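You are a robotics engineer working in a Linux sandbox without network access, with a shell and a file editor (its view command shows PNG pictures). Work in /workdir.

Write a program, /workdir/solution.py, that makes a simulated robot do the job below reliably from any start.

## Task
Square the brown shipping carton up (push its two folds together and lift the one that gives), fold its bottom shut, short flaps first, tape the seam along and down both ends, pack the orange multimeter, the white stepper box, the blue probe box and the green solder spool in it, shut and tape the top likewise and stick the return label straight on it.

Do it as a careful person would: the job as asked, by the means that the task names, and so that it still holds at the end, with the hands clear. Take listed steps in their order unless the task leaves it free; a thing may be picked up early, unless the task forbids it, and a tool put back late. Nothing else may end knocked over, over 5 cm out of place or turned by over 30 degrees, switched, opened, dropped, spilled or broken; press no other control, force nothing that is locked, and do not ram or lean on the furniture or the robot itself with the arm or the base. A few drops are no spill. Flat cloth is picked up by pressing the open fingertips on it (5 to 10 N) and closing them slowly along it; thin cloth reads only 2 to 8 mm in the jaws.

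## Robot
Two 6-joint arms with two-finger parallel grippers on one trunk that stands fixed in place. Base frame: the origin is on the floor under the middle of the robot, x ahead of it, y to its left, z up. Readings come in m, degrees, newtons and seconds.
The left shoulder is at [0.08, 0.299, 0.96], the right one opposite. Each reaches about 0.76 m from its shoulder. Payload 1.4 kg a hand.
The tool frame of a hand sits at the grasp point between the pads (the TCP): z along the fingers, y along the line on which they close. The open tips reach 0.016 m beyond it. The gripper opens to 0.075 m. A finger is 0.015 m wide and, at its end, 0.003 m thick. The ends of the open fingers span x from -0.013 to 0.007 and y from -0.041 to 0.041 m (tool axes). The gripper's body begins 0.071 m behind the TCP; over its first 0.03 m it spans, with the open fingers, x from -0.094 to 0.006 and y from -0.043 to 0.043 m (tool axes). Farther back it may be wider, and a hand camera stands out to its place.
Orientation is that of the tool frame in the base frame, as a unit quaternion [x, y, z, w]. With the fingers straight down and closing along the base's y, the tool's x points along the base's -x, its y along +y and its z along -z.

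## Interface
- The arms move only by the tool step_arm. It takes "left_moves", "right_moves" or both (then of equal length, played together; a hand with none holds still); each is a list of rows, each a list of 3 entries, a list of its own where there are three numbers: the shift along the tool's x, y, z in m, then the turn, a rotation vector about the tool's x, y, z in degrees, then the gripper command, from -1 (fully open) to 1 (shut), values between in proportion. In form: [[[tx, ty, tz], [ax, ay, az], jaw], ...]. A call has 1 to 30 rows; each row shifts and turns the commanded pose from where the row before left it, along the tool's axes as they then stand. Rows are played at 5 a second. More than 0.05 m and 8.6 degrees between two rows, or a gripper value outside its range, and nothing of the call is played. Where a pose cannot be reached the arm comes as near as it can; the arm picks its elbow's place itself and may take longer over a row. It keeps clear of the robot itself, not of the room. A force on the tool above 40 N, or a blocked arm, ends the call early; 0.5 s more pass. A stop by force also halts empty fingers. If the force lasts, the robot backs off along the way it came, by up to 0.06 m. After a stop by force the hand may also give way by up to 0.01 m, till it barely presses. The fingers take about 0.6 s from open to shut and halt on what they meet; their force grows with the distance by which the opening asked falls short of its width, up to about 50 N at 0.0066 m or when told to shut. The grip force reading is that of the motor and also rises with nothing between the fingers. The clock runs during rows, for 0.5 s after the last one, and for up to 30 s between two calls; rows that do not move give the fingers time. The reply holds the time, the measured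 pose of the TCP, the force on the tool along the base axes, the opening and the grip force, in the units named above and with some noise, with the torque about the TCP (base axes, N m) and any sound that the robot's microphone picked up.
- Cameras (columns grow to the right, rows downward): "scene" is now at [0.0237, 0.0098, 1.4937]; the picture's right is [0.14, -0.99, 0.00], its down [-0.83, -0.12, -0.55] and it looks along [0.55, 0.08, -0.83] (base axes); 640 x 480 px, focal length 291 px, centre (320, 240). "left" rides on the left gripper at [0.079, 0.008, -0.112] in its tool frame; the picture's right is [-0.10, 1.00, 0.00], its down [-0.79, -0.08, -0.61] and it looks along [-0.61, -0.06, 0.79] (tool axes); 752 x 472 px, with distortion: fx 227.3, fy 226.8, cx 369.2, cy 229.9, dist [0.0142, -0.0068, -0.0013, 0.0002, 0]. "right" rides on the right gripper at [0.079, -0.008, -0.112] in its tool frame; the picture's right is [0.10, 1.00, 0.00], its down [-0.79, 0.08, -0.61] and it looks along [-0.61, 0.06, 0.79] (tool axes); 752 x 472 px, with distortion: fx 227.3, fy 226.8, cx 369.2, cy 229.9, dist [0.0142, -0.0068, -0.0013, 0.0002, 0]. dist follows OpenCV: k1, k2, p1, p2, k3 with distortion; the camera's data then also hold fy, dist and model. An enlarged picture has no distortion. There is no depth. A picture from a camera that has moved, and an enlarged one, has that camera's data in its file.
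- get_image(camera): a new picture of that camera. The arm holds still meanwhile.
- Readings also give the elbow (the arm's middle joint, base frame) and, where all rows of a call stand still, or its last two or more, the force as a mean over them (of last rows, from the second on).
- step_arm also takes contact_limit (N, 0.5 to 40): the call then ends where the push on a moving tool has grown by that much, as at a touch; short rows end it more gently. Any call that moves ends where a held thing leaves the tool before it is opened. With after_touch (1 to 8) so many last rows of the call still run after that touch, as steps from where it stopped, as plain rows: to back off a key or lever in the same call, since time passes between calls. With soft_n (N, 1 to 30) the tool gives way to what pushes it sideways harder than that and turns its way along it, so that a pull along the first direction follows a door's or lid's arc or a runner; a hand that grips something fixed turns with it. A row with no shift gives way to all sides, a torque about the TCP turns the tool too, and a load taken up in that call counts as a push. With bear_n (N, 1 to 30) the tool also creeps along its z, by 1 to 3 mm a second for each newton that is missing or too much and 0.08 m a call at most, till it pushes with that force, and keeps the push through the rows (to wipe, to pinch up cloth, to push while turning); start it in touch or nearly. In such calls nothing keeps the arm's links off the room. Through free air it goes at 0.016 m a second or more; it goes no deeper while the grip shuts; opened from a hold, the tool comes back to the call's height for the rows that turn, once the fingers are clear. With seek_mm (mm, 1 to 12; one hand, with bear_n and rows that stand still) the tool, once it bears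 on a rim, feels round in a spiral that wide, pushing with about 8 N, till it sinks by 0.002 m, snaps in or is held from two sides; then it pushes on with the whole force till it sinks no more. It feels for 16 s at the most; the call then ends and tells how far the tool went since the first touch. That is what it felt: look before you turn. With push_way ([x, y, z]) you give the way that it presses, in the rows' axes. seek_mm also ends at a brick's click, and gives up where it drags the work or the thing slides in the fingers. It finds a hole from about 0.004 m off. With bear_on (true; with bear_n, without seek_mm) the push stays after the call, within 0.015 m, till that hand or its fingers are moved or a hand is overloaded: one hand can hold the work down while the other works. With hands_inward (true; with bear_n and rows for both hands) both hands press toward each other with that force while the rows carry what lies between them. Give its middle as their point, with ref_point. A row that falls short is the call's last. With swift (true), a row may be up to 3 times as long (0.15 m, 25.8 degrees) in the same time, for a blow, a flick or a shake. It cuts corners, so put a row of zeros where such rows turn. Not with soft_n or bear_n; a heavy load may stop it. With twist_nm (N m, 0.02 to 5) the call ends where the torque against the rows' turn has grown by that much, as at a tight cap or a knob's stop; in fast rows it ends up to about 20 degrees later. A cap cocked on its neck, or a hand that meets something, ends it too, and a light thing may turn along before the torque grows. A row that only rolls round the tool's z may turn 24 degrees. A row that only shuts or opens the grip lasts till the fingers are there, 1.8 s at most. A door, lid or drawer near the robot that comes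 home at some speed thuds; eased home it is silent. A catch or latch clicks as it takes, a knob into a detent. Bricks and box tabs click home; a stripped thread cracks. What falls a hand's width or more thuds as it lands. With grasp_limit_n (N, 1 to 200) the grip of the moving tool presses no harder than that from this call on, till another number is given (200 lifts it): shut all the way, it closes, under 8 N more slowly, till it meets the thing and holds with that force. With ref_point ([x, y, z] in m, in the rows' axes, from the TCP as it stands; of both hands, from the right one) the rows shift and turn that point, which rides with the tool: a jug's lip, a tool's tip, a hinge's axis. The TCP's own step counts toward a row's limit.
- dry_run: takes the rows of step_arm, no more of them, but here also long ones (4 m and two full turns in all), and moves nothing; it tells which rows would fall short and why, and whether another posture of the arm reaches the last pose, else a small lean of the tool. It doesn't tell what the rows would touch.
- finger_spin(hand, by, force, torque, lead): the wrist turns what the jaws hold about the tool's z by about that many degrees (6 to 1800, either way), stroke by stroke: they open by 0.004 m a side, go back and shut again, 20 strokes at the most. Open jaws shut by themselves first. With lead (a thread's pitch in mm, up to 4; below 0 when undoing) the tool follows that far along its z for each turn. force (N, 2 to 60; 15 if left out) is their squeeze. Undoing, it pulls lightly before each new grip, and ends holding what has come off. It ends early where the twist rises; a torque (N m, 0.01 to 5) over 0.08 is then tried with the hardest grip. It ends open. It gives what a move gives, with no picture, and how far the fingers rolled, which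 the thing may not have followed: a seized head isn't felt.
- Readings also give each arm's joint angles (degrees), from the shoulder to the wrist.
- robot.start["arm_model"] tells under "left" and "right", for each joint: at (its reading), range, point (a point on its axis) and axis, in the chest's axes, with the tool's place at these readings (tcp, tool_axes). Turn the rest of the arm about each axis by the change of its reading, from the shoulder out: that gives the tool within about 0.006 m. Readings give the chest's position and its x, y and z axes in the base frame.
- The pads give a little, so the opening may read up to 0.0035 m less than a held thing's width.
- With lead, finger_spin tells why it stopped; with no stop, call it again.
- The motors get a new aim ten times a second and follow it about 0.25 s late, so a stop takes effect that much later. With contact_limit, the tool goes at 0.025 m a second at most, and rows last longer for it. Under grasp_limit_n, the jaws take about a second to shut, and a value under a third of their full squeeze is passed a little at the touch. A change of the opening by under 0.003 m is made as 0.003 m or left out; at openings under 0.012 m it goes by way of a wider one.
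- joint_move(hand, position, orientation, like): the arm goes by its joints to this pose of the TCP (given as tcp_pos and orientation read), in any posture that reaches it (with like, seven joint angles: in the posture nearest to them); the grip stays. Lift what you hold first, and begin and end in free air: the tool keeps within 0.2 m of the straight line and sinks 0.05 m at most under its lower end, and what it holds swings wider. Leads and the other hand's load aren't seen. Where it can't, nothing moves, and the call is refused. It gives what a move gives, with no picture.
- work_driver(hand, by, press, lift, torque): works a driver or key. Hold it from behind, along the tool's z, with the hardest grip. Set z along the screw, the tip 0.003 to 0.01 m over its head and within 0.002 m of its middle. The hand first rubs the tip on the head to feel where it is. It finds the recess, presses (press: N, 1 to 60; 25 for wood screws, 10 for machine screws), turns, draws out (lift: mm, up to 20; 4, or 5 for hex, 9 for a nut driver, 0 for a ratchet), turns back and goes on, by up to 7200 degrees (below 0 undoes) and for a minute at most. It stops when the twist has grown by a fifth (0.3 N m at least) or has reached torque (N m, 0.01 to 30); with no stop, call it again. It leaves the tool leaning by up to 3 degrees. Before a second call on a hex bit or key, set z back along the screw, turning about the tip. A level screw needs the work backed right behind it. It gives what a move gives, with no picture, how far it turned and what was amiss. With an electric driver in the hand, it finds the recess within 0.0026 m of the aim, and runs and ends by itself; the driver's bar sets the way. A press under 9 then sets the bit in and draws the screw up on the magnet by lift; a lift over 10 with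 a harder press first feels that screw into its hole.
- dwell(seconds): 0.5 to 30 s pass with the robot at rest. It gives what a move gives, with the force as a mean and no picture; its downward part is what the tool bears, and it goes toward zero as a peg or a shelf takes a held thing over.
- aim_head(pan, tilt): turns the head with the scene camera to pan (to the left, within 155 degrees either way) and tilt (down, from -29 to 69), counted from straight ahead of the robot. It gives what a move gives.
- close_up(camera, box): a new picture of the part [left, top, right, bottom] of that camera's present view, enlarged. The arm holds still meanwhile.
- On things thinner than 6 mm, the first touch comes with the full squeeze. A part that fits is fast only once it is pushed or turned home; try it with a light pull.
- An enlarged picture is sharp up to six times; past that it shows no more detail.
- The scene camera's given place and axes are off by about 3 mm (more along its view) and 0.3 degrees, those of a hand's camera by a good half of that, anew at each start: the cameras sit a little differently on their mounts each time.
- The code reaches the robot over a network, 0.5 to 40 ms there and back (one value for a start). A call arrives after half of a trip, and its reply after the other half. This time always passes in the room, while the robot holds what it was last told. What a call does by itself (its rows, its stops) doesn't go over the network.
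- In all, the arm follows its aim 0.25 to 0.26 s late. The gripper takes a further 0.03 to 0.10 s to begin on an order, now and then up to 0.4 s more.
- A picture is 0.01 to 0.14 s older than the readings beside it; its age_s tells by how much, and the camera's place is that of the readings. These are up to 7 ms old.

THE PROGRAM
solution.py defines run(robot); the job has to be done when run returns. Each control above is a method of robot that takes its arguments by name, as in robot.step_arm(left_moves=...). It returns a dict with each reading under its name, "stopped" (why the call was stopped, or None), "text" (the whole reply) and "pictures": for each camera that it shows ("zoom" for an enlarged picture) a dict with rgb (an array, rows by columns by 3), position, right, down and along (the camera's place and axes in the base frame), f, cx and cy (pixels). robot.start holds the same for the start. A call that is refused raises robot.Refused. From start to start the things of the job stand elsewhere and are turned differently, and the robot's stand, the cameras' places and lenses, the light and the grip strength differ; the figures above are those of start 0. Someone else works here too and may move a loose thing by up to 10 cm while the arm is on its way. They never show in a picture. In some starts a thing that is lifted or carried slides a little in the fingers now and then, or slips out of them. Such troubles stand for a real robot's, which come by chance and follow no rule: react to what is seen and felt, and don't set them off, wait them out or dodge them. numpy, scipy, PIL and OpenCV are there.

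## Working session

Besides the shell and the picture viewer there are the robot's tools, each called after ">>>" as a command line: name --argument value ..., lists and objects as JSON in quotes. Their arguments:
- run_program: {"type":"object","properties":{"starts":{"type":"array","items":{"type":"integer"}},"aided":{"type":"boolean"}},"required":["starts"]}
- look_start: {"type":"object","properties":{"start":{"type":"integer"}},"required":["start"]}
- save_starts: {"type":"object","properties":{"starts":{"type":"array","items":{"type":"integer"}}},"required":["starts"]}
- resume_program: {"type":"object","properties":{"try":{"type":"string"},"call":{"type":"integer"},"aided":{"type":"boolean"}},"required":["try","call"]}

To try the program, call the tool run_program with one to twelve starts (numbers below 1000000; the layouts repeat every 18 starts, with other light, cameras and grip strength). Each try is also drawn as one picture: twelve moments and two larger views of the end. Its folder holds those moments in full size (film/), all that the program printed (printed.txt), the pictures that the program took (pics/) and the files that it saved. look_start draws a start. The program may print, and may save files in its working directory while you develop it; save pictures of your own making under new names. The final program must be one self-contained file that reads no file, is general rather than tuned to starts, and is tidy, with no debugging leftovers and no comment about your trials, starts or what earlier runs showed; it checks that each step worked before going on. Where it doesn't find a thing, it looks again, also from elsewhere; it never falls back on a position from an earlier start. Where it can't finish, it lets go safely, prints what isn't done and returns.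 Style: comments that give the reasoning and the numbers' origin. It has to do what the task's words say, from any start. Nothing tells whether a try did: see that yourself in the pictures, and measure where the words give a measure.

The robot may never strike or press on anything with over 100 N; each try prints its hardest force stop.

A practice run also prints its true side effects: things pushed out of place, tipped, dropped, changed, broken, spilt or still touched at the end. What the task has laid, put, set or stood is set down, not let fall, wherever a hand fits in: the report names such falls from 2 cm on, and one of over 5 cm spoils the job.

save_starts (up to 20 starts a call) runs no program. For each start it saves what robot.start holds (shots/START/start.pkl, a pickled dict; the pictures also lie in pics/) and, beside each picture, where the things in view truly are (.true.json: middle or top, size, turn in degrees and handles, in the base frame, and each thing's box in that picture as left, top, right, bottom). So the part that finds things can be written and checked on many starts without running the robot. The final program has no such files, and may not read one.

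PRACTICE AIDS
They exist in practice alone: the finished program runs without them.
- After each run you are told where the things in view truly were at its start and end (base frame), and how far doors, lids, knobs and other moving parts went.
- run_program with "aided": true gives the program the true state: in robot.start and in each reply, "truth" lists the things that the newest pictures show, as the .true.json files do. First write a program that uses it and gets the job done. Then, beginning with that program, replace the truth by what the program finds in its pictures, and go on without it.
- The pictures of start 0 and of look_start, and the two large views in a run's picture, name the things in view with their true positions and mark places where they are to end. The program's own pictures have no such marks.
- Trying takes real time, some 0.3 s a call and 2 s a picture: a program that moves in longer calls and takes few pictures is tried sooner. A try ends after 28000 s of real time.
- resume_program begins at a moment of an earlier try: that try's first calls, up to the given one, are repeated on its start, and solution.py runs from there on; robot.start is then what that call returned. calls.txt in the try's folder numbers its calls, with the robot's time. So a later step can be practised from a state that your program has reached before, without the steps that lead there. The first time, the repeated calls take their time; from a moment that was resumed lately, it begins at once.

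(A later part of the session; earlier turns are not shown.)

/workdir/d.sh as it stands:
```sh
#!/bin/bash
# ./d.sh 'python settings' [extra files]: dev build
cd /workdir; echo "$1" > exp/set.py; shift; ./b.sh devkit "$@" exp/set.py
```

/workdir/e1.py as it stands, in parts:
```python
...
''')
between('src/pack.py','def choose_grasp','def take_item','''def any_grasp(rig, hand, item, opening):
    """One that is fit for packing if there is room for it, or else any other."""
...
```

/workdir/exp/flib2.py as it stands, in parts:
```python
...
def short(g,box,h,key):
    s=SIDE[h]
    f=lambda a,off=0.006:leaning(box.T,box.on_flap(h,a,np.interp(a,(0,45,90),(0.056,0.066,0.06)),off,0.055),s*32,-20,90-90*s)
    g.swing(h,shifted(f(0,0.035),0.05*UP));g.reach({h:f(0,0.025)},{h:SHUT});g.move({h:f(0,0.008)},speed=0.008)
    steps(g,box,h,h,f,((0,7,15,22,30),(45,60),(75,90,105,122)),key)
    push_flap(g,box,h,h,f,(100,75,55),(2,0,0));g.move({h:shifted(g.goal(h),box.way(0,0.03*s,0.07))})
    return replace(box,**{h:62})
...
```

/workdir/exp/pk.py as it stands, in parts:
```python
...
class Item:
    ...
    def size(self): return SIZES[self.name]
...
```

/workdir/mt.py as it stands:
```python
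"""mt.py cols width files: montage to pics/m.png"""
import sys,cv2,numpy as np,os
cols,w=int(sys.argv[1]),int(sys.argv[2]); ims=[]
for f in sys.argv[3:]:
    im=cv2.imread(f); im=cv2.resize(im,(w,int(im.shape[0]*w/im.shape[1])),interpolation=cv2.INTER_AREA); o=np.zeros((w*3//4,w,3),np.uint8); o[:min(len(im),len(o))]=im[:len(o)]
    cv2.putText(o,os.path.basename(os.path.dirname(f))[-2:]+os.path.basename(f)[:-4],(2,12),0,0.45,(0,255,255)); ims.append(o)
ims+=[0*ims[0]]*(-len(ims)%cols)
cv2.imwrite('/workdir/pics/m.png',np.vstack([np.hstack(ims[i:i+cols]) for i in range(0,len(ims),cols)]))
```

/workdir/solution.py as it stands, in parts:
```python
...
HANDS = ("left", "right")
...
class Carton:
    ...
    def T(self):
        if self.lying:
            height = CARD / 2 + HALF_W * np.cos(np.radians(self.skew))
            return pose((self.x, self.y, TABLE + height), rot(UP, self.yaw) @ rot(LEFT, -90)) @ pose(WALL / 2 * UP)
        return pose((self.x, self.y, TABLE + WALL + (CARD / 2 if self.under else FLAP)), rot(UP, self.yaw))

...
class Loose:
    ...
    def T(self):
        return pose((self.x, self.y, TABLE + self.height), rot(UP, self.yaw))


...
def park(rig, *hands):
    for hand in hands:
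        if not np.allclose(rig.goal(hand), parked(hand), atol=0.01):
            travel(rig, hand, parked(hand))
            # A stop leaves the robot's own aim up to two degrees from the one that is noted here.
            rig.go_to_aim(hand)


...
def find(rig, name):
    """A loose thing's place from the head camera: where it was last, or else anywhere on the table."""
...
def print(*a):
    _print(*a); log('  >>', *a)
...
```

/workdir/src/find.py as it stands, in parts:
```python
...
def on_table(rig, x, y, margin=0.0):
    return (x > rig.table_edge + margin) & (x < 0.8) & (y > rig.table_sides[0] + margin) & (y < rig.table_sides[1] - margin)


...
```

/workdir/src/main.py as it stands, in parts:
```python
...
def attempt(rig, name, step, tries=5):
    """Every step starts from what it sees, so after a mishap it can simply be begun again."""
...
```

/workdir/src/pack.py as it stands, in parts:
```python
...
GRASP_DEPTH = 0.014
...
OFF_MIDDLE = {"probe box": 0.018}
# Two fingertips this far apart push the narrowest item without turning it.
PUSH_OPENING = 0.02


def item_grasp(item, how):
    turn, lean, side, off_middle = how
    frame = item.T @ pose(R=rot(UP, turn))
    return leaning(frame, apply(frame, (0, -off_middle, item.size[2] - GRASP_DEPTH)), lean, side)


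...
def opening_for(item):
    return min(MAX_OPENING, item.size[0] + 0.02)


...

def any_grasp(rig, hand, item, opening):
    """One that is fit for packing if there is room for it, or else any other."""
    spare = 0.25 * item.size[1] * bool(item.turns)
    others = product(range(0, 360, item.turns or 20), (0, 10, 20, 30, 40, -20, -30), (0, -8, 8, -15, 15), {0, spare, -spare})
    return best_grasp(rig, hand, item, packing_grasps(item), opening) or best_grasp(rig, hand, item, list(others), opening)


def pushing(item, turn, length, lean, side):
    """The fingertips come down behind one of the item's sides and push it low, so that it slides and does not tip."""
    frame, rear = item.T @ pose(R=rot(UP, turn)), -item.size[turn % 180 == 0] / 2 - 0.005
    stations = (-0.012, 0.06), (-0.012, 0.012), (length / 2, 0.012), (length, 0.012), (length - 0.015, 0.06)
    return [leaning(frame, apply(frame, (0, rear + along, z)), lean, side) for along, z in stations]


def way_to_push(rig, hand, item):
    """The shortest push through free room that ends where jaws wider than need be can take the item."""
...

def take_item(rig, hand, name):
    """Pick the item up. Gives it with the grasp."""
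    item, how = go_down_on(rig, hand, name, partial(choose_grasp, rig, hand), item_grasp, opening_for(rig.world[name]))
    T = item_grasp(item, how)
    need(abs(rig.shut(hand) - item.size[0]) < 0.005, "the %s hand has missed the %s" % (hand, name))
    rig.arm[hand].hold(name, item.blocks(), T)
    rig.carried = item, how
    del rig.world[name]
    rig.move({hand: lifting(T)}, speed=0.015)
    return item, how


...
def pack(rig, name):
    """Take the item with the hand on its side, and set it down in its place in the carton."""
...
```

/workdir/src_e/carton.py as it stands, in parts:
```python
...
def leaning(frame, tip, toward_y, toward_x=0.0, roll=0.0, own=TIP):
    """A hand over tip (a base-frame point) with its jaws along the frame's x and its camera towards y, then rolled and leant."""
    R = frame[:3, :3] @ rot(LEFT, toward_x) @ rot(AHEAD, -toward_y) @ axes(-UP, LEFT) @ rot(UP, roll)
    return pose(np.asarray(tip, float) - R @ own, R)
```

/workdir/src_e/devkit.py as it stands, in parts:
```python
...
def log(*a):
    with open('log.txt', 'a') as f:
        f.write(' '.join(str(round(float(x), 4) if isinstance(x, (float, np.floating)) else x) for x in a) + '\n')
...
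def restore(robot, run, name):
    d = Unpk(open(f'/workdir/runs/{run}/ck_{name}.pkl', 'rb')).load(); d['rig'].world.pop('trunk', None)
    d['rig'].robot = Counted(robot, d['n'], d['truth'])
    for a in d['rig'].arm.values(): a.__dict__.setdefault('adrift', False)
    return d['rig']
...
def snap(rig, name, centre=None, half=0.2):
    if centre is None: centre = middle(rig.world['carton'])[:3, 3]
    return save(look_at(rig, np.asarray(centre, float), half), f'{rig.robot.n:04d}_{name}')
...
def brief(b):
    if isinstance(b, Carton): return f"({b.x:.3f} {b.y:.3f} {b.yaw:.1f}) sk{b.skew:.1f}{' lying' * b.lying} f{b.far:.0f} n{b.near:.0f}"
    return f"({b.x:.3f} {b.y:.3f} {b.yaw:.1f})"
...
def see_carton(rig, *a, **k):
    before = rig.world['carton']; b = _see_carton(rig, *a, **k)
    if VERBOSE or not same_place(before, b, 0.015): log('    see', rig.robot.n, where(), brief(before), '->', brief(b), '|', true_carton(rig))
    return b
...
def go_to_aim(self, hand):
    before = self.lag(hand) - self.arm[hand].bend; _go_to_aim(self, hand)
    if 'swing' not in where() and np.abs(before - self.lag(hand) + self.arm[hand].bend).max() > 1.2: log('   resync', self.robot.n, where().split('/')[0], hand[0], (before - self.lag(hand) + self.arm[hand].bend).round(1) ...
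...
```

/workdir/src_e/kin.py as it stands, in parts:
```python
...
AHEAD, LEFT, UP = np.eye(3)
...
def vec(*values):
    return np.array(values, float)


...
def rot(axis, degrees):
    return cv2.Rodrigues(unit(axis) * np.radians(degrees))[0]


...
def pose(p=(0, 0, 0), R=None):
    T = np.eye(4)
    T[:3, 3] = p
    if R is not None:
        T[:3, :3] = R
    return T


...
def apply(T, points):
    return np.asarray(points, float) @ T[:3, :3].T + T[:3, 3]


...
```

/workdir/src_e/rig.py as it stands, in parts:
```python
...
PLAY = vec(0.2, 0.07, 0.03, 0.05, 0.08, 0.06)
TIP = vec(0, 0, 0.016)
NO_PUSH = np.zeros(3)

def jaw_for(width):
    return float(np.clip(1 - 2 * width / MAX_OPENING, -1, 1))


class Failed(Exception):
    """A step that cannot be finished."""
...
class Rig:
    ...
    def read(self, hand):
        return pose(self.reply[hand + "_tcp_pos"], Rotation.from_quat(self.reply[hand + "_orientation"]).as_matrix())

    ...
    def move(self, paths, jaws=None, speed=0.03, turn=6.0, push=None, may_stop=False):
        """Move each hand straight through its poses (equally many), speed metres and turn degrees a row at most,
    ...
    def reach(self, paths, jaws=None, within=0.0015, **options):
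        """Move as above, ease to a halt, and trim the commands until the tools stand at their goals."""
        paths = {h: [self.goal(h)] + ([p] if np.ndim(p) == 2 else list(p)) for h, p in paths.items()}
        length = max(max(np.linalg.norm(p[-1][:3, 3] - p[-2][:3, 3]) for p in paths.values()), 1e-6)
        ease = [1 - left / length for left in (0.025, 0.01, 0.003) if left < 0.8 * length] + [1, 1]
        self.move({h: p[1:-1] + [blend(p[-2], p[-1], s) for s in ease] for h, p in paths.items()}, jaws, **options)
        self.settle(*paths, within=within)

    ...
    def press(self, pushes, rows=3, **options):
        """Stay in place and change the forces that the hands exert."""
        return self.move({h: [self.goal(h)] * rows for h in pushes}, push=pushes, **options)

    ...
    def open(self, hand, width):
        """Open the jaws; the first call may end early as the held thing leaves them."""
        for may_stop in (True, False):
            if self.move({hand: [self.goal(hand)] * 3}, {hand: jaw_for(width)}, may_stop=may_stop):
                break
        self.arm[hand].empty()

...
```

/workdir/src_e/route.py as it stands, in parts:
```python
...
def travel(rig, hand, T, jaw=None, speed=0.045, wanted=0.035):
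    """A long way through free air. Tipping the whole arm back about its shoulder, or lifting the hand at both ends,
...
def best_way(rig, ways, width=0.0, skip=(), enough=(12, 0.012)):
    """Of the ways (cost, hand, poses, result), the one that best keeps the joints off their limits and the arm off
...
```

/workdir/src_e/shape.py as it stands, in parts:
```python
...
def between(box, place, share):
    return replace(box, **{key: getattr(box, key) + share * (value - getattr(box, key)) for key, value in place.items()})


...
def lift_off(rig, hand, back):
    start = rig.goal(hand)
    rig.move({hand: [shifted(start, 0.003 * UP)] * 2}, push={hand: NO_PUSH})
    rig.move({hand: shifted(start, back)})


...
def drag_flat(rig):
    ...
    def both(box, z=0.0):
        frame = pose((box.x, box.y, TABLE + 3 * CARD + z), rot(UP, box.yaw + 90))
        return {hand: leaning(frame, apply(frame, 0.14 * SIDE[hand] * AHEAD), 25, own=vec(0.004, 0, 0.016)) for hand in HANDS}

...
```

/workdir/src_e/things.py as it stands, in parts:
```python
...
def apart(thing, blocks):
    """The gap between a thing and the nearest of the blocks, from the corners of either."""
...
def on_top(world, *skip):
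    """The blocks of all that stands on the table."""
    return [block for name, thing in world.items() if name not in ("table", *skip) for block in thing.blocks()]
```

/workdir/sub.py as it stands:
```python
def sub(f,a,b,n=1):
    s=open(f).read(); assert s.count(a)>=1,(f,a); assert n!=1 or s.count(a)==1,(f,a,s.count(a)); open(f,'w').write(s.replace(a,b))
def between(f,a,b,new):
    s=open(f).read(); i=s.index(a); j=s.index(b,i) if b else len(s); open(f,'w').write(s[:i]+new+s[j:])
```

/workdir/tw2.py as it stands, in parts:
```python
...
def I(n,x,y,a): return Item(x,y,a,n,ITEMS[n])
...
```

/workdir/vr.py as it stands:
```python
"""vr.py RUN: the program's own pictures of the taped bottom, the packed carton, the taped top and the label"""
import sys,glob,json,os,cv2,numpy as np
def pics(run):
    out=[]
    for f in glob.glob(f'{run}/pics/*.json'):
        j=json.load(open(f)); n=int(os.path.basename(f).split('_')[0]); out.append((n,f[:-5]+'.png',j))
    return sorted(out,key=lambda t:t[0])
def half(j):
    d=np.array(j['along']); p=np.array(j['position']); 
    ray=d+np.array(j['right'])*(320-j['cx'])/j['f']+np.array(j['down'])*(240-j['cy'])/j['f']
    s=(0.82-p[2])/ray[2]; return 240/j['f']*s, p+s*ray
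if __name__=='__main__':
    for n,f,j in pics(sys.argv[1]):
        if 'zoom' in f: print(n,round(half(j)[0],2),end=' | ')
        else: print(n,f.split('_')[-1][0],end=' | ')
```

```bash
cd /workdir && cat > e2.py <<'EOF'
from sub import *
between('src/pack.py','def pushing','def take_item','''def dragging(item, moved, turn, lean, along):
    """The pads' edges come down on the item's top, go along with it and rise again."""
    return [leaning(thing.T @ pose(R=rot(UP, turn)), apply(thing.T, (0, along, item.size[2] + up)), lean, own=PAD_EDGE)
            for thing, up in ((item, 0.04), (item, 0.01), (item, 0), (moved, 0), (moved, 0.04))]


def way_to_drag(rig, hand, item):
    """The shortest way through free room that ends where jaws wider than need be can take the item."""
    others, spare = on_top(rig.world, item.name), max(0, item.size[1] / 2 - 0.022) * (item.turns == 180)
    least = min(apart(item, others), 0.005) - 0.003
    for length, heading in product(np.arange(0.03, 0.14, 0.02), np.radians(np.arange(0, 360, 30))):
        stops = [replace(item, x=item.x + s * np.cos(heading), y=item.y + s * np.sin(heading)) for s in np.linspace(0, length, 5)[1:]]
        moved, gaps = stops[-1], [apart(stop, others) for stop in stops]
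        if min(gaps) > least and gaps[-1] > 0.02 and on_table(rig, moved.x, moved.y, 0.04):
            paths = [dragging(item, moved, *how) for how in product(range(0, 360, 30), (20, 35, 50), {0, spare, -spare})]
            path = best_way(rig, [(0, hand, path, path) for path in paths], DRAG_OPENING, skip=(item.name, "table"))
            if path and any_grasp(rig, hand, moved, opening_for(item) + 0.012):
                return path, moved
    raise Failed("the %s cannot be reached" % item.name)


def choose_grasp(rig, hand, item):
    """An item that lies too close to something for the jaws to get round it is dragged free for the next attempt."""
    if how := any_grasp(rig, hand, item, opening_for(item)):
        return how
    (above, close, start, end, away), moved = way_to_drag(rig, hand, item)
    travel(rig, hand, above, jaw_for(DRAG_OPENING))
    rig.reach({hand: close}, speed=0.015)
    rig.move({hand: [start] * 3}, speed=0.005, push={hand: -5 * UP})
    # Friction takes some 2 N from the hand, by which the soft arm would fall short.
    shift = (end - start)[:3, 3]
    rig.move({hand: [end] * 2}, speed=0.006, push={hand: [2 * shift / np.linalg.norm(shift) - 5 * UP] * 2})
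    rig.press({hand: -2 * UP})
    lift_off(rig, hand, (away - end)[:3, 3])
    rig.world[item.name] = moved
    raise Failed("the %s had to be dragged free first" % item.name)


''')
sub('src/pack.py','''# Two fingertips this far apart push the narrowest item without turning it.
PUSH_OPENING = 0.02
''','''# Both fingertips fit on the narrowest item's top when they are this far apart.
DRAG_OPENING = 0.016
''')
sub('src/shape.py','25, own=vec(0.004, 0, 0.016))','25, own=PAD_EDGE)')
sub('src/rig.py','TIP = vec(0, 0, 0.016)\n','TIP, PAD_EDGE = vec(0, 0, 0.016), vec(0.004, 0, 0.016)\n')
EOF
python3 e2.py && ./d.sh 'FROM, UNTIL, TRIES, VERBOSE = None, 10, 5, False' && python3 - <<'EOF'
s=open('tw2.py').read()
s=s.replace("def I(n","def way_to_push(*a):\n    try: return way_to_drag(*a)\n    except Failed: return None\ndef I(n")
open('tw2.py','w').write(s)
EOF
(python3 tw2.py 0 > /tmp/a0 2>&1 & python3 tw2.py 1 > /tmp/a1 2>&1; wait); cat /tmp/a0 /tmp/a1 | sed 's/np.float64//g'
```

```text
77: None ('(0.481 0.279 -24.0)', array([[ 0.7  , -0.312, -0.643],
       [ 0.485,  0.238,  0.794]])) 3.2
{'grasp': 263, 'push': 6}
14 probe box (0.484 0.088 138.3) [((0.0), 'carton'), (0.06, 'benches'), (0.06, 'feeder')]
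{'grasp': 243, 'push': 4, 'none': 1}
```

>>> run_program --starts '[77,80]' --aided true

```text
start 77: the program ran to its end; ended at 1295 s after 595 calls; force stops 0; side effects: none; picture: runs/175_start77/film.png
truly, at the start (base frame, m): brown shipping carton middle [0.34, 0.013, 0.742], turned -86.0 degrees; orange multimeter middle [0.475, 0.228, 0.755], turned -163.0 degrees; brown shipping carton inside top [0.301, 0.01, 0.818], turned -86.0 degrees; white stepper box middle [0.349, 0.25, 0.759], turned -44.0 degrees; blue probe box middle [0.374, 0.361, 0.752], turned 50.0 degrees; green solder spool middle [0.411, -0.458, 0.754], turned -84.0 degrees; return label middle [0.584, 0.27, 0.815], turned -96.0 degrees; brown shipping carton front bottom flap middle [0.256, 0.007, 0.742], turned to 0.0 degrees (shut 90.0, open 0.0); brown shipping carton left bottom flap middle [0.258, 0.042, 0.748], turned to 0.0 degrees (shut 90.0, open 0.0); brown shipping carton back bottom flap middle [0.267, -0.143, 0.751], turned to 0.0 degrees (shut 90.0, open 0.0); brown shipping carton left wall middle [0.338, 0.048, 0.748], turned to 2.0 degrees (shut 90.0, open 0.0); brown shipping carton back wall middle [0.351, -0.137, 0.751], turned to 178.0 degrees (shut 90.0, open 0.0); brown shipping carton front top flap middle [0.424, 0.019, 0.742], turned to 0.0 degrees (shut 90.0, open 0.0); brown shipping carton left top flap middle [0.417, 0.053, 0.748], turned to 0.0 degrees (shut 90.0, open 0.0); brown shipping carton back top flap middle [0.434, -0.131, 0.751], turned to 0.0 degrees (shut 90.0, open 0.0); white sleeve middle [0.349, 0.486, 0.762], turned 90.0 degrees
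truly, at the end (base frame, m): brown shipping carton middle [0.517, -0.058, 0.787], turned -126.0 degrees; orange multimeter middle [0.506, -0.006, 0.763], turned -36.0 degrees; brown shipping carton inside top [0.454, -0.014, 0.748], turned -126.0 degrees; white stepper box middle [0.464, 0.03, 0.766], turned -125.0 degrees; blue probe box middle [0.374, 0.361, 0.752], turned 50.0 degrees; green solder spool middle [0.351, -0.451, 0.754], turned -86.0 degrees; return label middle [0.584, 0.27, 0.815], turned -96.0 degrees; white sleeve middle [0.349, 0.564, 0.762], turned 90.0 degrees; white sleeve middle [0.349, 0.538, 0.762], turned 90.0 degrees; white sleeve middle [0.349, 0.512, 0.762], turned 90.0 degrees; white sleeve middle [0.349, 0.486, 0.762], turned 90.0 degrees; red thumb nut middle [0.308, 0.634, 0.746], turned -90.0 degrees; ball castor middle [0.394, 0.525, 0.765], turned -90.0 degrees; red thumb nut middle [0.359, 0.634, 0.746], turned -90.0 degrees; digit tube middle [0.407, -0.619, 0.778], turned -82.0 degrees; red thumb nut middle [0.308, 0.69, 0.746], turned -90.0 degrees
truly, parts that move: brown shipping carton front bottom flap turns from 90 (shut) to 0 (open) degrees: 0 at the start, -12.3 to 90.3 on the way, 90.1 at the end; brown shipping carton left bottom flap turns from 90 (shut) to 0 (open) degrees: 0 at the start, 0 to 129.8 on the way, 89.7 at the end; brown shipping carton back bottom flap turns from 90 (shut) to 0 (open) degrees: 0 at the start, -14.2 to 90.3 on the way, 90 at the end; brown shipping carton left wall turns from 90 (shut) to 0 (open) degrees: 2 at the start, 2 to 135 on the way, 87.6 at the end; brown shipping carton back wall turns from 90 (shut) to 0 (open) degrees: 178 at the start, 45 to 178 on the way, 92.4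 at the end; brown shipping carton front top flap turns from 90 (shut) to 0 (open) degrees: 0 at the start, -9.5 to 2.4 on the way, 1.2 at the end; brown shipping carton left top flap turns from 90 (shut) to 0 (open) degrees: 0 at the start, 0 to 0 on the way, 0 at the end; brown shipping carton back top flap turns from 90 (shut) to 0 (open) degrees: 0 at the start, -2.3 to 3.5 on the way, -1 at the end

start 80: the program ran to its end; ended at 1257 s after 588 calls; force stops 0; side effects: none; picture: runs/175_start80/film.png
truly, at the start (base frame, m): brown shipping carton middle [0.397, 0.103, 0.742], turned -91.0 degrees; orange multimeter middle [0.434, 0.44, 0.755], turned 166.0 degrees; brown shipping carton inside top [0.357, 0.103, 0.818], turned -91.0 degrees; white stepper box middle [0.338, 0.399, 0.759], turned -118.0 degrees; blue probe box middle [0.316, 0.287, 0.752], turned 146.0 degrees; green solder spool middle [0.39, -0.402, 0.754], turned -159.0 degrees; return label middle [0.546, 0.382, 0.815], turned -109.0 degrees; brown shipping carton back bottom flap middle [0.31, -0.046, 0.751], turned to 0.0 degrees (shut 90.0, open 0.0); brown shipping carton front bottom flap middle [0.313, 0.104, 0.742], turned to 0.0 degrees (shut 90.0, open 0.0); brown shipping carton back wall middle [0.394, -0.047, 0.751], turned to 178.0 degrees (shut 90.0, open 0.0); brown shipping carton left bottom flap middle [0.318, 0.139, 0.748], turned to 0.0 degrees (shut 90.0, open 0.0); brown shipping carton left wall middle [0.398, 0.138, 0.748], turned to 2.0 degrees (shut 90.0, open 0.0); brown shipping carton back top flap middle [0.478, -0.049, 0.751], turned to 0.0 degrees (shut 90.0, open 0.0); brown shipping carton left top flap middle [0.478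, 0.136, 0.748], turned to 0.0 degrees (shut 90.0, open 0.0); label feeder middle [0.57, 0.373, 0.777], turned -109.0 degrees; brown shipping carton front top flap middle [0.481, 0.101, 0.742], turned to 0.0 degrees (shut 90.0, open 0.0)
truly, at the end (base frame, m): brown shipping carton middle [0.505, -0.066, 0.787], turned -128.0 degrees; orange multimeter middle [0.494, -0.013, 0.762], turned -38.0 degrees; brown shipping carton inside top [0.444, -0.019, 0.748], turned -128.0 degrees; white stepper box middle [0.443, 0.018, 0.766], turned 143.0 degrees; blue probe box middle [0.316, 0.287, 0.752], turned 146.0 degrees; green solder spool middle [0.39, -0.402, 0.754], turned -159.0 degrees; return label middle [0.546, 0.382, 0.815], turned -109.0 degrees; white sleeve middle [0.349, 0.586, 0.762], turned 90.0 degrees; white sleeve middle [0.349, 0.612, 0.762], turned 90.0 degrees; white sleeve middle [0.349, 0.638, 0.762], turned 90.0 degrees; digit tube middle [0.407, -0.565, 0.778], turned -104.0 degrees; digit tube middle [0.407, -0.519, 0.778], turned -82.0 degrees; digit tube middle [0.407, -0.611, 0.778], turned -65.0 degrees; white sleeve middle [0.349, 0.664, 0.762], turned 90.0 degrees; ball castor middle [0.394, 0.625, 0.765], turned -90.0 degrees; digit tube middle [0.459, -0.565, 0.778], turned -78.0 degrees
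truly, parts that move: brown shipping carton back bottom flap turns from 90 (shut) to 0 (open) degrees: 0 at the start, -18.7 to 90.3 on the way, 90 at the end; brown shipping carton front bottom flap turns from 90 (shut) to 0 (open) degrees: 0 at the start, -9.6 to 90.3 on the way, 90 at the end; brown shipping carton back wall turns from 90 (shut) to 0 (open) degrees: 178 at the start, 45 to 178 on the way, 92.6 at the end; brown shipping carton left bottom flap turns from 90 (shut) to 0 (open) degrees: 0 at the start, 0 to 127.5 on the way, 89.7 at the end; brown shipping carton left wall turns from 90 (shut) to 0 (open) degrees: 2 at the start, 2 to 135 on the way, 87.4 at the end; brown shipping carton back top flap turns from 90 (shut) to 0 (open) degrees: 0 at the start, -2 to 3.7 on the way, -0.6 at the end; brown shipping carton left top flap turns from 90 (shut) to 0 (open) degrees: 0 at the start, 0 to 0 on the way, 0 at the end; brown shipping carton front top flap turns from 90 (shut) to 0 (open) degrees: 0 at the start, -9.5 to 3.3 on the way, 0.2 at the end
```

```bash
cd /workdir; tail -12 runs/175_start77/log.txt | cut -c1-220; tail -5 runs/175_start80/log.txt | cut -c1-220
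```

```text
== 6 tape the bottom [call 354 t 711]
  NOTE 411 draw_strip:2174/roll:2140 heard: snap
     (0.445 -0.023 55.8) sk-2.0 f90 n90 | [0.405, -0.083, 0.861] y-35 t90 
== 7 tip the carton over [call 436 t 895]
     (0.465 -0.020 1.4) sk2.0 lying f0 n0 | [0.473, -0.016, 0.895] y-89 t180 
== 8 stand the carton on its bottom [call 478 t 1025]
     (0.433 0.004 -0.1) sk3.0 f0 n0 | [0.518, 0.008, 0.787] y-90 t90 
== 9 pack the multimeter [call 501 t 1078]
     (0.443 -0.016 -36.6) sk3.0 f0 n0 | [0.517, -0.058, 0.787] y-125 t90 
== 10 pack the stepper box [call 565 t 1229]
     (0.445 -0.018 -35.1) sk3.0 f0 n0 | [0.517, -0.058, 0.787] y-126 t90 
== end [call 595 t 1295]
== 9 pack the multimeter [call 487 t 1051]
     (0.443 -0.016 -37.0) sk3.0 f0 n0 | [0.509, -0.066, 0.787] y-126 t90 
== 10 pack the stepper box [call 553 t 1188]
     (0.444 -0.016 -36.7) sk3.0 f0 n0 | [0.505, -0.066, 0.787] y-128 t90 
== end [call 588 t 1257]
```

```bash
cd /workdir && sed -n 90,120p src/devkit.py; cat > exp/drag.py <<'EOF'
def run(robot):
    rig = restore(robot, "175_start77", "10"); rig.robot.n = 540; rig.reply = robot.start
    for h in HANDS: rig.go_to_aim(h)
    for n in ("gun", "spool"): rig.world.pop(n); find(rig, n)
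    see_carton(rig)
    def truth(n): return [(t['centre'], t['yaw'], t.get('tilt')) for k, t in rig.robot.truth.items() if n in k]
    global choose_grasp, any_grasp
    real, own = choose_grasp, any_grasp
    def logged(rig, hand, item):
        try: return real(rig, hand, item)
        except Failed:
            snap(rig, 'after', item.T[:3, 3], 0.15)
            log(item.name, brief(item), '->', brief(rig.world[item.name]), truth(item.name)); raise
    choose_grasp = logged
    attempt(rig, "pack the multimeter", partial(pack, name="multimeter"))
    log('packed', truth('multimeter'))
    for n in ("stepper box", "probe box", "spool"):
        item = find(rig, n); hand = "left" if item.y > 0 else "right"; log(n, truth(n))
        any_grasp = lambda rig, hand, it, opening: None if it is item else own(rig, hand, it, opening)
        try: logged(rig, hand, item)
        except Failed as e: log(e)
        park(rig, hand); log('  now', brief(find(rig, n)), truth(n))
EOF
./d.sh 'FROM, UNTIL, TRIES, VERBOSE = None, 10, 5, False' exp/drag.py; tail -32 solution.py | head -8
```

```text
        rig = Rig(Counted(robot)); attempt(rig, "", get_bearings); attempt(rig, "", find_all)
        log('found', {k: brief(v) for k, v in rig.world.items() if hasattr(v, 'x')}, 'edge', rig.table_edge)
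    for i, (name, step) in list(enumerate(steps))[first:UNTIL + 1]:
        checkpoint(str(i), rig); log(f'== {i} {name} [call {rig.robot.n} t {rig.reply["t"]:.0f}]')
        attempt(rig, "", step, TRIES)
        if SNAPS and i: snap(rig, f'step{i}'); log('    ', brief(rig.world['carton']), '|', true_carton(rig))
        after(rig, i)
    checkpoint(str(i + 1), rig); log(f'== end [call {rig.robot.n} t {rig.reply["t"]:.0f}]')
def run(robot):
    try: trial(robot)
    except Stop: pass
    except Failed as e: log('FAILED:', e)
    except Exception: log(traceback.format_exc()[-1500:])
def trace(*names, rows=False):
    """log forces after each move made directly by these functions"""
    plain = Rig.move
    def wrapped(self, paths, *a, **k):
        ok = plain(self, paths, *a, **k)
        w = where()
        if any(n in w.split('/')[-1] for n in names) and not any(x.name == 'settle' for x in traceback.extract_stack()):
            log('   ', w.split('/')[-1], f'[{self.robot.n}]', *[f"{h[0]}: tip{apply(self.at(h), self.arm[h].push_at)} miss{(self.miss(h)*1000).round(0)} F{self.force(h).round(0)}" for h in paths])
        return ok
    Rig.move = wrapped
def trace_local(*names):
    """like trace, in the carton's frame, with the force from the servo lag"""
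    plain = Rig.move
    def wrapped(self, paths, *a, **k):
        ok = plain(self, paths, *a, **k)
        w = where()
        if any(n in w.split('/')[-1] for n in names) and not any(x.name == 'settle' for x in traceback.extract_stack()):
            C = self.world['carton'].T; R = C[:3, :3].T
            t = self.robot.truth['brown shipping carton']; C = self.world['carton'].T; R = C[:3, :3].T
            first.append(np.array(t['centre']))
            log('   ', w.split('/')[0][-4:], 'box', (1000 * R @ (first[-1] - first[0]))[:2].round(0), t['yaw'], *[f"{h[0]}:{(1000*apply(inv(C) @ self.at(h), self.arm[h].push_at)).round(0)} m{(R@self.miss(h)*1000).round(0)} F{(R@self.force(h)).round(0)}" for h in paths], self.heard[-22:])
        return ok
    Rig.move = wrapped


def run(robot):
```

>>> resume_program --try "174_start77" --call 540 --aided true

```text
start 77: the program crashed; ended at 1324 s after 69 calls; force stops 0; side effects: none; picture: runs/176_start77/film.png
truly, at the start (base frame, m): brown shipping carton middle [0.34, 0.013, 0.742], turned -86.0 degrees; orange multimeter middle [0.475, 0.228, 0.755], turned -163.0 degrees; brown shipping carton inside top [0.301, 0.01, 0.818], turned -86.0 degrees; white stepper box middle [0.349, 0.25, 0.759], turned -44.0 degrees; blue probe box middle [0.374, 0.361, 0.752], turned 50.0 degrees; green solder spool middle [0.411, -0.458, 0.754], turned -84.0 degrees; return label middle [0.584, 0.27, 0.815], turned -96.0 degrees; brown shipping carton front bottom flap middle [0.256, 0.007, 0.742], turned to 0.0 degrees (shut 90.0, open 0.0); brown shipping carton left bottom flap middle [0.258, 0.042, 0.748], turned to 0.0 degrees (shut 90.0, open 0.0); brown shipping carton back bottom flap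 middle [0.267, -0.143, 0.751], turned to 0.0 degrees (shut 90.0, open 0.0); brown shipping carton left wall middle [0.338, 0.048, 0.748], turned to 2.0 degrees (shut 90.0, open 0.0); brown shipping carton back wall middle [0.351, -0.137, 0.751], turned to 178.0 degrees (shut 90.0, open 0.0); brown shipping carton front top flap middle [0.424, 0.019, 0.742], turned to 0.0 degrees (shut 90.0, open 0.0); brown shipping carton left top flap middle [0.417, 0.053, 0.748], turned to 0.0 degrees (shut 90.0, open 0.0); brown shipping carton back top flap middle [0.434, -0.131, 0.751], turned to 0.0 degrees (shut 90.0, open 0.0); white sleeve middle [0.349, 0.486, 0.762], turned 90.0 degrees
truly, at the end (base frame, m): brown shipping carton middle [0.513, -0.056, 0.787], turned -127.0 degrees; orange multimeter middle [0.516, 0.272, 0.755], turned -23.0 degrees; brown shipping carton inside top [0.451, -0.01, 0.748], turned -127.0 degrees; white stepper box middle [0.349, 0.25, 0.759], turned -44.0 degrees; blue probe box middle [0.374, 0.361, 0.752], turned 50.0 degrees; green solder spool middle [0.411, -0.458, 0.754], turned -84.0 degrees; return label middle [0.584, 0.27, 0.815], turned -96.0 degrees; white sleeve middle [0.349, 0.564, 0.762], turned 90.0 degrees; white sleeve middle [0.349, 0.538, 0.762], turned 90.0 degrees; white sleeve middle [0.349, 0.512, 0.762], turned 90.0 degrees; blue tape gun middle [0.291, -0.449, 0.769], turned 63.0 degrees; white sleeve middle [0.349, 0.486, 0.762], turned 90.0 degrees; red thumb nut middle [0.308, 0.634, 0.746], turned -90.0 degrees; ball castor middle [0.394, 0.525, 0.765], turned -90.0 degrees; digit tube middle [0.407, -0.619, 0.778], turned -82.0 degrees; red thumb nut middle [0.359, 0.634, 0.746], turned -90.0 degrees
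truly, parts that move: brown shipping carton front bottom flap turns from 90 (shut) to 0 (open) degrees: 0 at the start, -11.5 to 90.3 on the way, 90.1 at the end; brown shipping carton left bottom flap turns from 90 (shut) to 0 (open) degrees: 0 at the start, 0 to 130.1 on the way, 89.8 at the end; brown shipping carton back bottom flap turns from 90 (shut) to 0 (open) degrees: 0 at the start, -12.9 to 90.3 on the way, 90 at the end; brown shipping carton left wall turns from 90 (shut) to 0 (open) degrees: 2 at the start, 2 to 135 on the way, 87.9 at the end; brown shipping carton back wall turns from 90 (shut) to 0 (open) degrees: 178 at the start, 45 to 178 on the way, 92.1 at the end; brown shipping carton front top flap turns from 90 (shut) to 0 (open) degrees: 0 at the start, -8.6 to 3.4 on the way, -0.3 at the end; brown shipping carton left top flap turns from 90 (shut) to 0 (open) degrees: 0 at the start, 0 to 0 on the way, -0 at the end; brown shipping carton back top flap turns from 90 (shut) to 0 (open) degrees: 0 at the start, -2.2 to 5.9 on the way, -0.9 at the end
could not pack the multimeter: the multimeter had to be dragged free first
could not pack the multimeter: the left hand has missed the multimeter
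could not pack the multimeter: the multimeter cannot be reached
could not pack the multimeter: the multimeter cannot be reached
could not pack the multimeter: the multimeter cannot be reached
Traceback (most recent call last):
  File "solution.py", line 2919, in run
    attempt(rig, "pack the multimeter", partial(pack, name="multimeter"))
    ~~~~~~~^^^^^^^^^^^^^^^^^^^^^^^^^^^^^^^^^^^^^^^^^^^^^^^^^^^^^^^^^^^^^^
  File "solution.py", line 2699, in attempt
    return step(rig)
  File "solution.py", line 2412, in pack
    item, how = take_item(rig, hand, name)
                ~~~~~~~~~^^^^^^^^^^^^^^^^^
  File "solution.py", line 2295, in take_item
    item, how = go_down_on(rig, hand, name, partial(choose_grasp, rig, hand), item_grasp, opening_for(rig.world[name]))
                ~~~~~~~~~~^^^^^^^^^^^^^^^^^^^^^^^^^^^^^^^^^^^^^^^^^^^^^^^^^^^^^^^^^^^^^^^^^^^^^^^^^^^^^^^^^^^^^^^^^^^^^
  File "solution.py", line 1293, in go_down_on
    thing = come_over(rig, hand, name, above, width)
  File "solution.py", line 1270, in come_over
    travel(rig, hand, above(thing), jaw_for(width))
                      ~~~~~^^^^^^^
  File "solution.py", line 1288, in above
    chosen.append(choose(thing))
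                  ~~~~~~^^^^^^^
  File "solution.py", line 2914, in logged
    try: return real(rig, hand, item)
                ~~~~^^^^^^^^^^^^^^^^^
  File "solution.py", line 2280, in choose_grasp
    (above, close, start, end, away), moved = way_to_drag(rig, hand, item)
                                              ~~~~~~~~~~~^^^^^^^^^^^^^^^^^
  File "solution.py", line 2273, in way_to_drag
    raise Failed("the %s cannot be reached" % item.name)
<run_path>.Failed: the multimeter cannot be reached
```

```bash
cd /workdir; cat runs/176*/log.txt | cut -c1-220; ls runs/176*/
```

```text
multimeter (0.498 0.261 -23.9) -> (0.472 0.276 -23.9) [([0.475, 0.283, 0.755], -25.0, 0)]
  >> could not pack the multimeter: the multimeter had to be dragged free first
    at mishap [566] l: p[0.459 0.254 0.834] miss[9.2 3.9 9.6] F[ 1. -1. -4.] w0.0159 r: p[ 0.229 -0.558  1.063] miss[-11.6   2.3   3. ] F[ 0.  1. -1.] w0.0748
     [0.513, -0.056, 0.787] y-127 t90 LB=90 BB=90 LW=88 
  >> could not pack the multimeter: the left hand has missed the multimeter
    at mishap [585] l: p[0.462 0.256 0.781] miss[14.3 -2.   8.2] F[-3.  2.  4.] w0.0 r: p[ 0.229 -0.558  1.063] miss[-11.6   2.2   3.6] F[-0. -0. -1.] w0.0748
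     [0.513, -0.056, 0.787] y-127 t90 LB=90 BB=90 LW=88 
multimeter (0.507 0.270 -22.4) -> (0.507 0.270 -22.4) [([0.516, 0.272, 0.755], -23.0, 0)]
  >> could not pack the multimeter: the multimeter cannot be reached
    at mishap [596] l: p[0.237 0.563 1.065] miss[-3.3  2.8  4.9] F[ 2.  2. -3.] w0.0 r: p[ 0.229 -0.558  1.063] miss[-11.7   2.3   3.5] F[ 1.  1. -0.] w0.0748
     [0.513, -0.056, 0.787] y-127 t90 
multimeter (0.507 0.270 -22.4) -> (0.507 0.270 -22.4) [([0.516, 0.272, 0.755], -23.0, 0)]
  >> could not pack the multimeter: the multimeter cannot be reached
    at mishap [602] l: p[0.237 0.563 1.065] miss[-3.3  2.8  4.9] F[ 2.  2. -3.] w0.0 r: p[ 0.229 -0.558  1.063] miss[-11.7   2.3   3.5] F[ 1.  1. -0.] w0.0748
     [0.513, -0.056, 0.787] y-127 t90 
multimeter (0.507 0.270 -22.4) -> (0.507 0.270 -22.4) [([0.516, 0.272, 0.755], -23.0, 0)]
  >> could not pack the multimeter: the multimeter cannot be reached
    at mishap [608] l: p[0.237 0.563 1.065] miss[-3.3  2.8  4.9] F[ 2.  2. -3.] w0.0 r: p[ 0.229 -0.558  1.063] miss[-11.7   2.3   3.5] F[ 1.  1. -0.] w0.0748
     [0.513, -0.056, 0.787] y-127 t90 
calls.txt
film
film.png
log.txt
pics
printed.txt
s_0566_after.json
s_0566_after.png
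s_0567_mishap.json
s_0567_mishap.png
s_0568_mishap_left.json
s_0568_mishap_left.png
s_0586_mishap.json
s_0586_mishap.png
s_0587_mishap_left.json
s_0587_mishap_left.png
s_0596_after.json
s_0596_after.png
s_0597_mishap.json
s_0597_mishap.png
s_0602_after.json
s_0602_after.png
s_0603_mishap.json
s_0603_mishap.png
s_0608_after.json
s_0608_after.png
s_0609_mishap.json
s_0609_mishap.png
solution.py
```

```bash
cd /workdir; R=runs/176_start77; python3 vr.py $R; cat $R/calls.txt | sed -n '566,587p' | cut -c1-60 | tr '\n' ';'; python3 mt.py 4 376 $R/s_0566_after.png $(ls $R/pics/*_left.png | tail -6) $R/s_0586_mishap.png
```

```text
599 0.25 | 600 0.25 | 601 0.25 | 602 0.25 | 603 0.25 | 604 0.25 | 605 0.18 | 606 0.25 | 607 0.25 | 608 0.25 | 609 0.25 | 610 0.25 | 611 0.18 | 622 0.14 | 623 0.25 | 624 l | 629 0.25 | 630 0.25 | 631 0.16 | 633 0.18 | 638 l | 641 l | 643 0.25 | 644 l | 649 0.25 | 650 0.25 | 651 0.16 | 652 0.18 | 653 0.14 | 654 0.25 | 655 0.25 | 656 0.25 | 657 0.16 | 658 0.18 | 659 0.14 | 660 0.25 | 661 0.25 | 662 0.25 | 663 0.16 | 664 0.18 | 665 0.14 | 666 0.25 | 566 1251.7 s close_up;567 1251.7 s close_up;568 1251.8 s get_image;569 1252.9 s step_arm;570 1255.1 s step_arm;571 1263.0 s step_arm;572 1263.8 s joint_move;573 1263.8 s close_up;574 1264.5 s close_up;575 1265.0 s close_up;576 1265.2 s close_up;577 1275.7 s step_arm;578 1276.8 s step_arm;579 1277.9 s step_arm;580 1279.0 s step_arm;581 1279.1 s get_image;582 1281.5 s step_arm;583 1282.6 s step_arm;584 1282.6 s get_image;585 1285.0 s step_arm;586 1285.0 s close_up;587 1285.0 s get_image;
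```

View /workdir/pics/m.png

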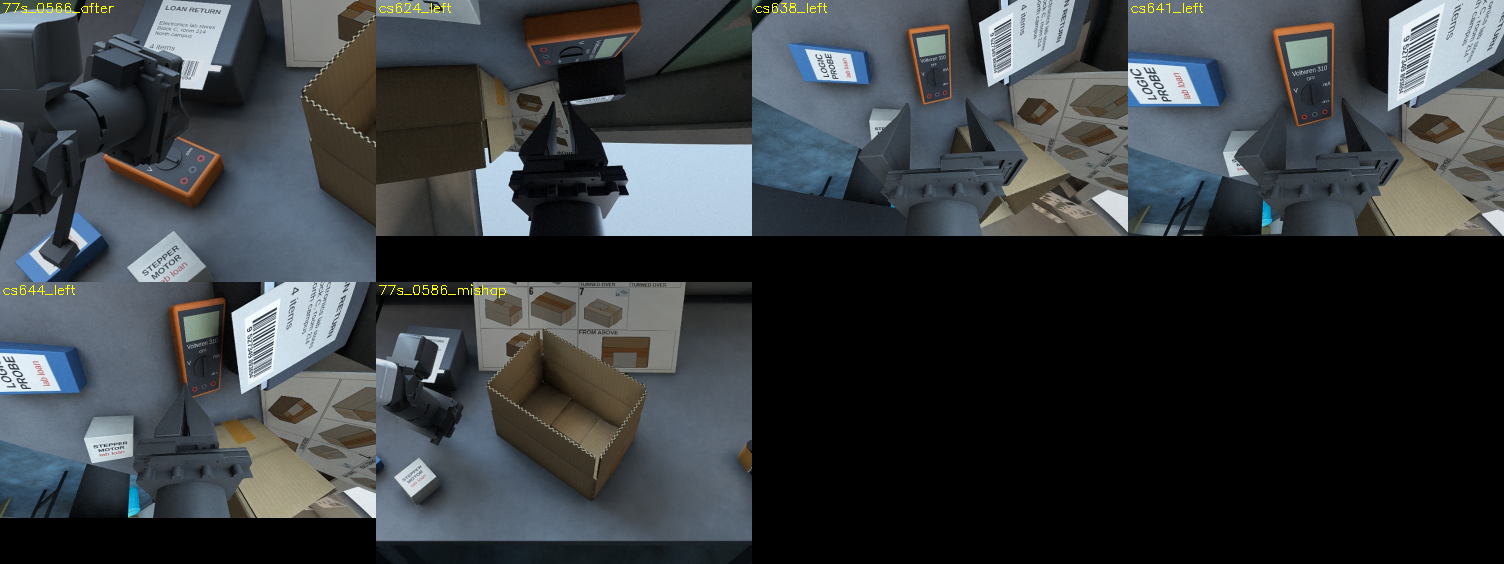

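```bash
cd /workdir && cat > e3.py <<'EOF'
from sub import *
sub('src/pack.py','''    return leaning(frame, apply(frame, (0, -off_middle, item.size[2] - GRASP_DEPTH)), lean, side)''',
'''    # A sideways lean lifts one fingertip, which must not pass over the item.
    depth = GRASP_DEPTH + 0.7 * item.size[0] / 2 * np.sin(np.radians(abs(side)))
    return leaning(frame, apply(frame, (0, -off_middle, item.size[2] - depth)), lean, side)''')
sub('src/pack.py','def any_grasp(rig, hand, item, opening):','def any_grasp(rig, hand, item, opening, sides=(0, -8, 8, -15, 15)):')
sub('src/pack.py','(0, 10, 20, 30, 40, -20, -30), (0, -8, 8, -15, 15), {0, spare, -spare})','(0, 10, 20, 30, 40, -20, -30), sides, {0, spare, -spare})')
sub('src/pack.py','any_grasp(rig, hand, moved, opening_for(item) + 0.012):','any_grasp(rig, hand, moved, opening_for(item) + 0.012, sides=(0,)):')
sub('src/pack.py','ends where jaws wider than need be can take the item.','ends where level jaws, wider than need be, can take the item.')
EOF
python3 e3.py && ./d.sh 'FROM, UNTIL, TRIES, VERBOSE = None, 10, 5, False' && sed -i 's/<35/<12/' tw2.py && (python3 tw2.py 0 > /tmp/a0 2>&1 & python3 tw2.py 2 > /tmp/a1 2>&1; wait); cat /tmp/a0 /tmp/a1 | sed 's/np.float64//g'; ./b.sh && cp solution.py old/plain_f.py && python3 -c "
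import runpy; g=runpy.run_path('solution.py'); print('run' in g, 'trial' in g)"; awk 'length>140' solution.py | wc -l; grep -c "open(" solution.py; grep -n "pickle\|truth\|/workdir" solution.py
```

```text
77: None ('(0.477 0.264 -24.0)', array([[ 0.7  , -0.312, -0.643],
       [ 0.485,  0.238,  0.794]])) 2.5
{'grasp': 103, 'push': 4}
5 multimeter (0.514 0.133 125.9) [((0.0), 'carton'), ((0.02), 'leaflet'), ((0.022), 'feeder')]
14 probe box (0.617 0.099 78.5) [((0.007), 'feeder'), ((0.038), 'carton'), ((0.043), 'leaflet')]
{'grasp': 114, 'none': 2, 'push': 1}
True False
0
8
```

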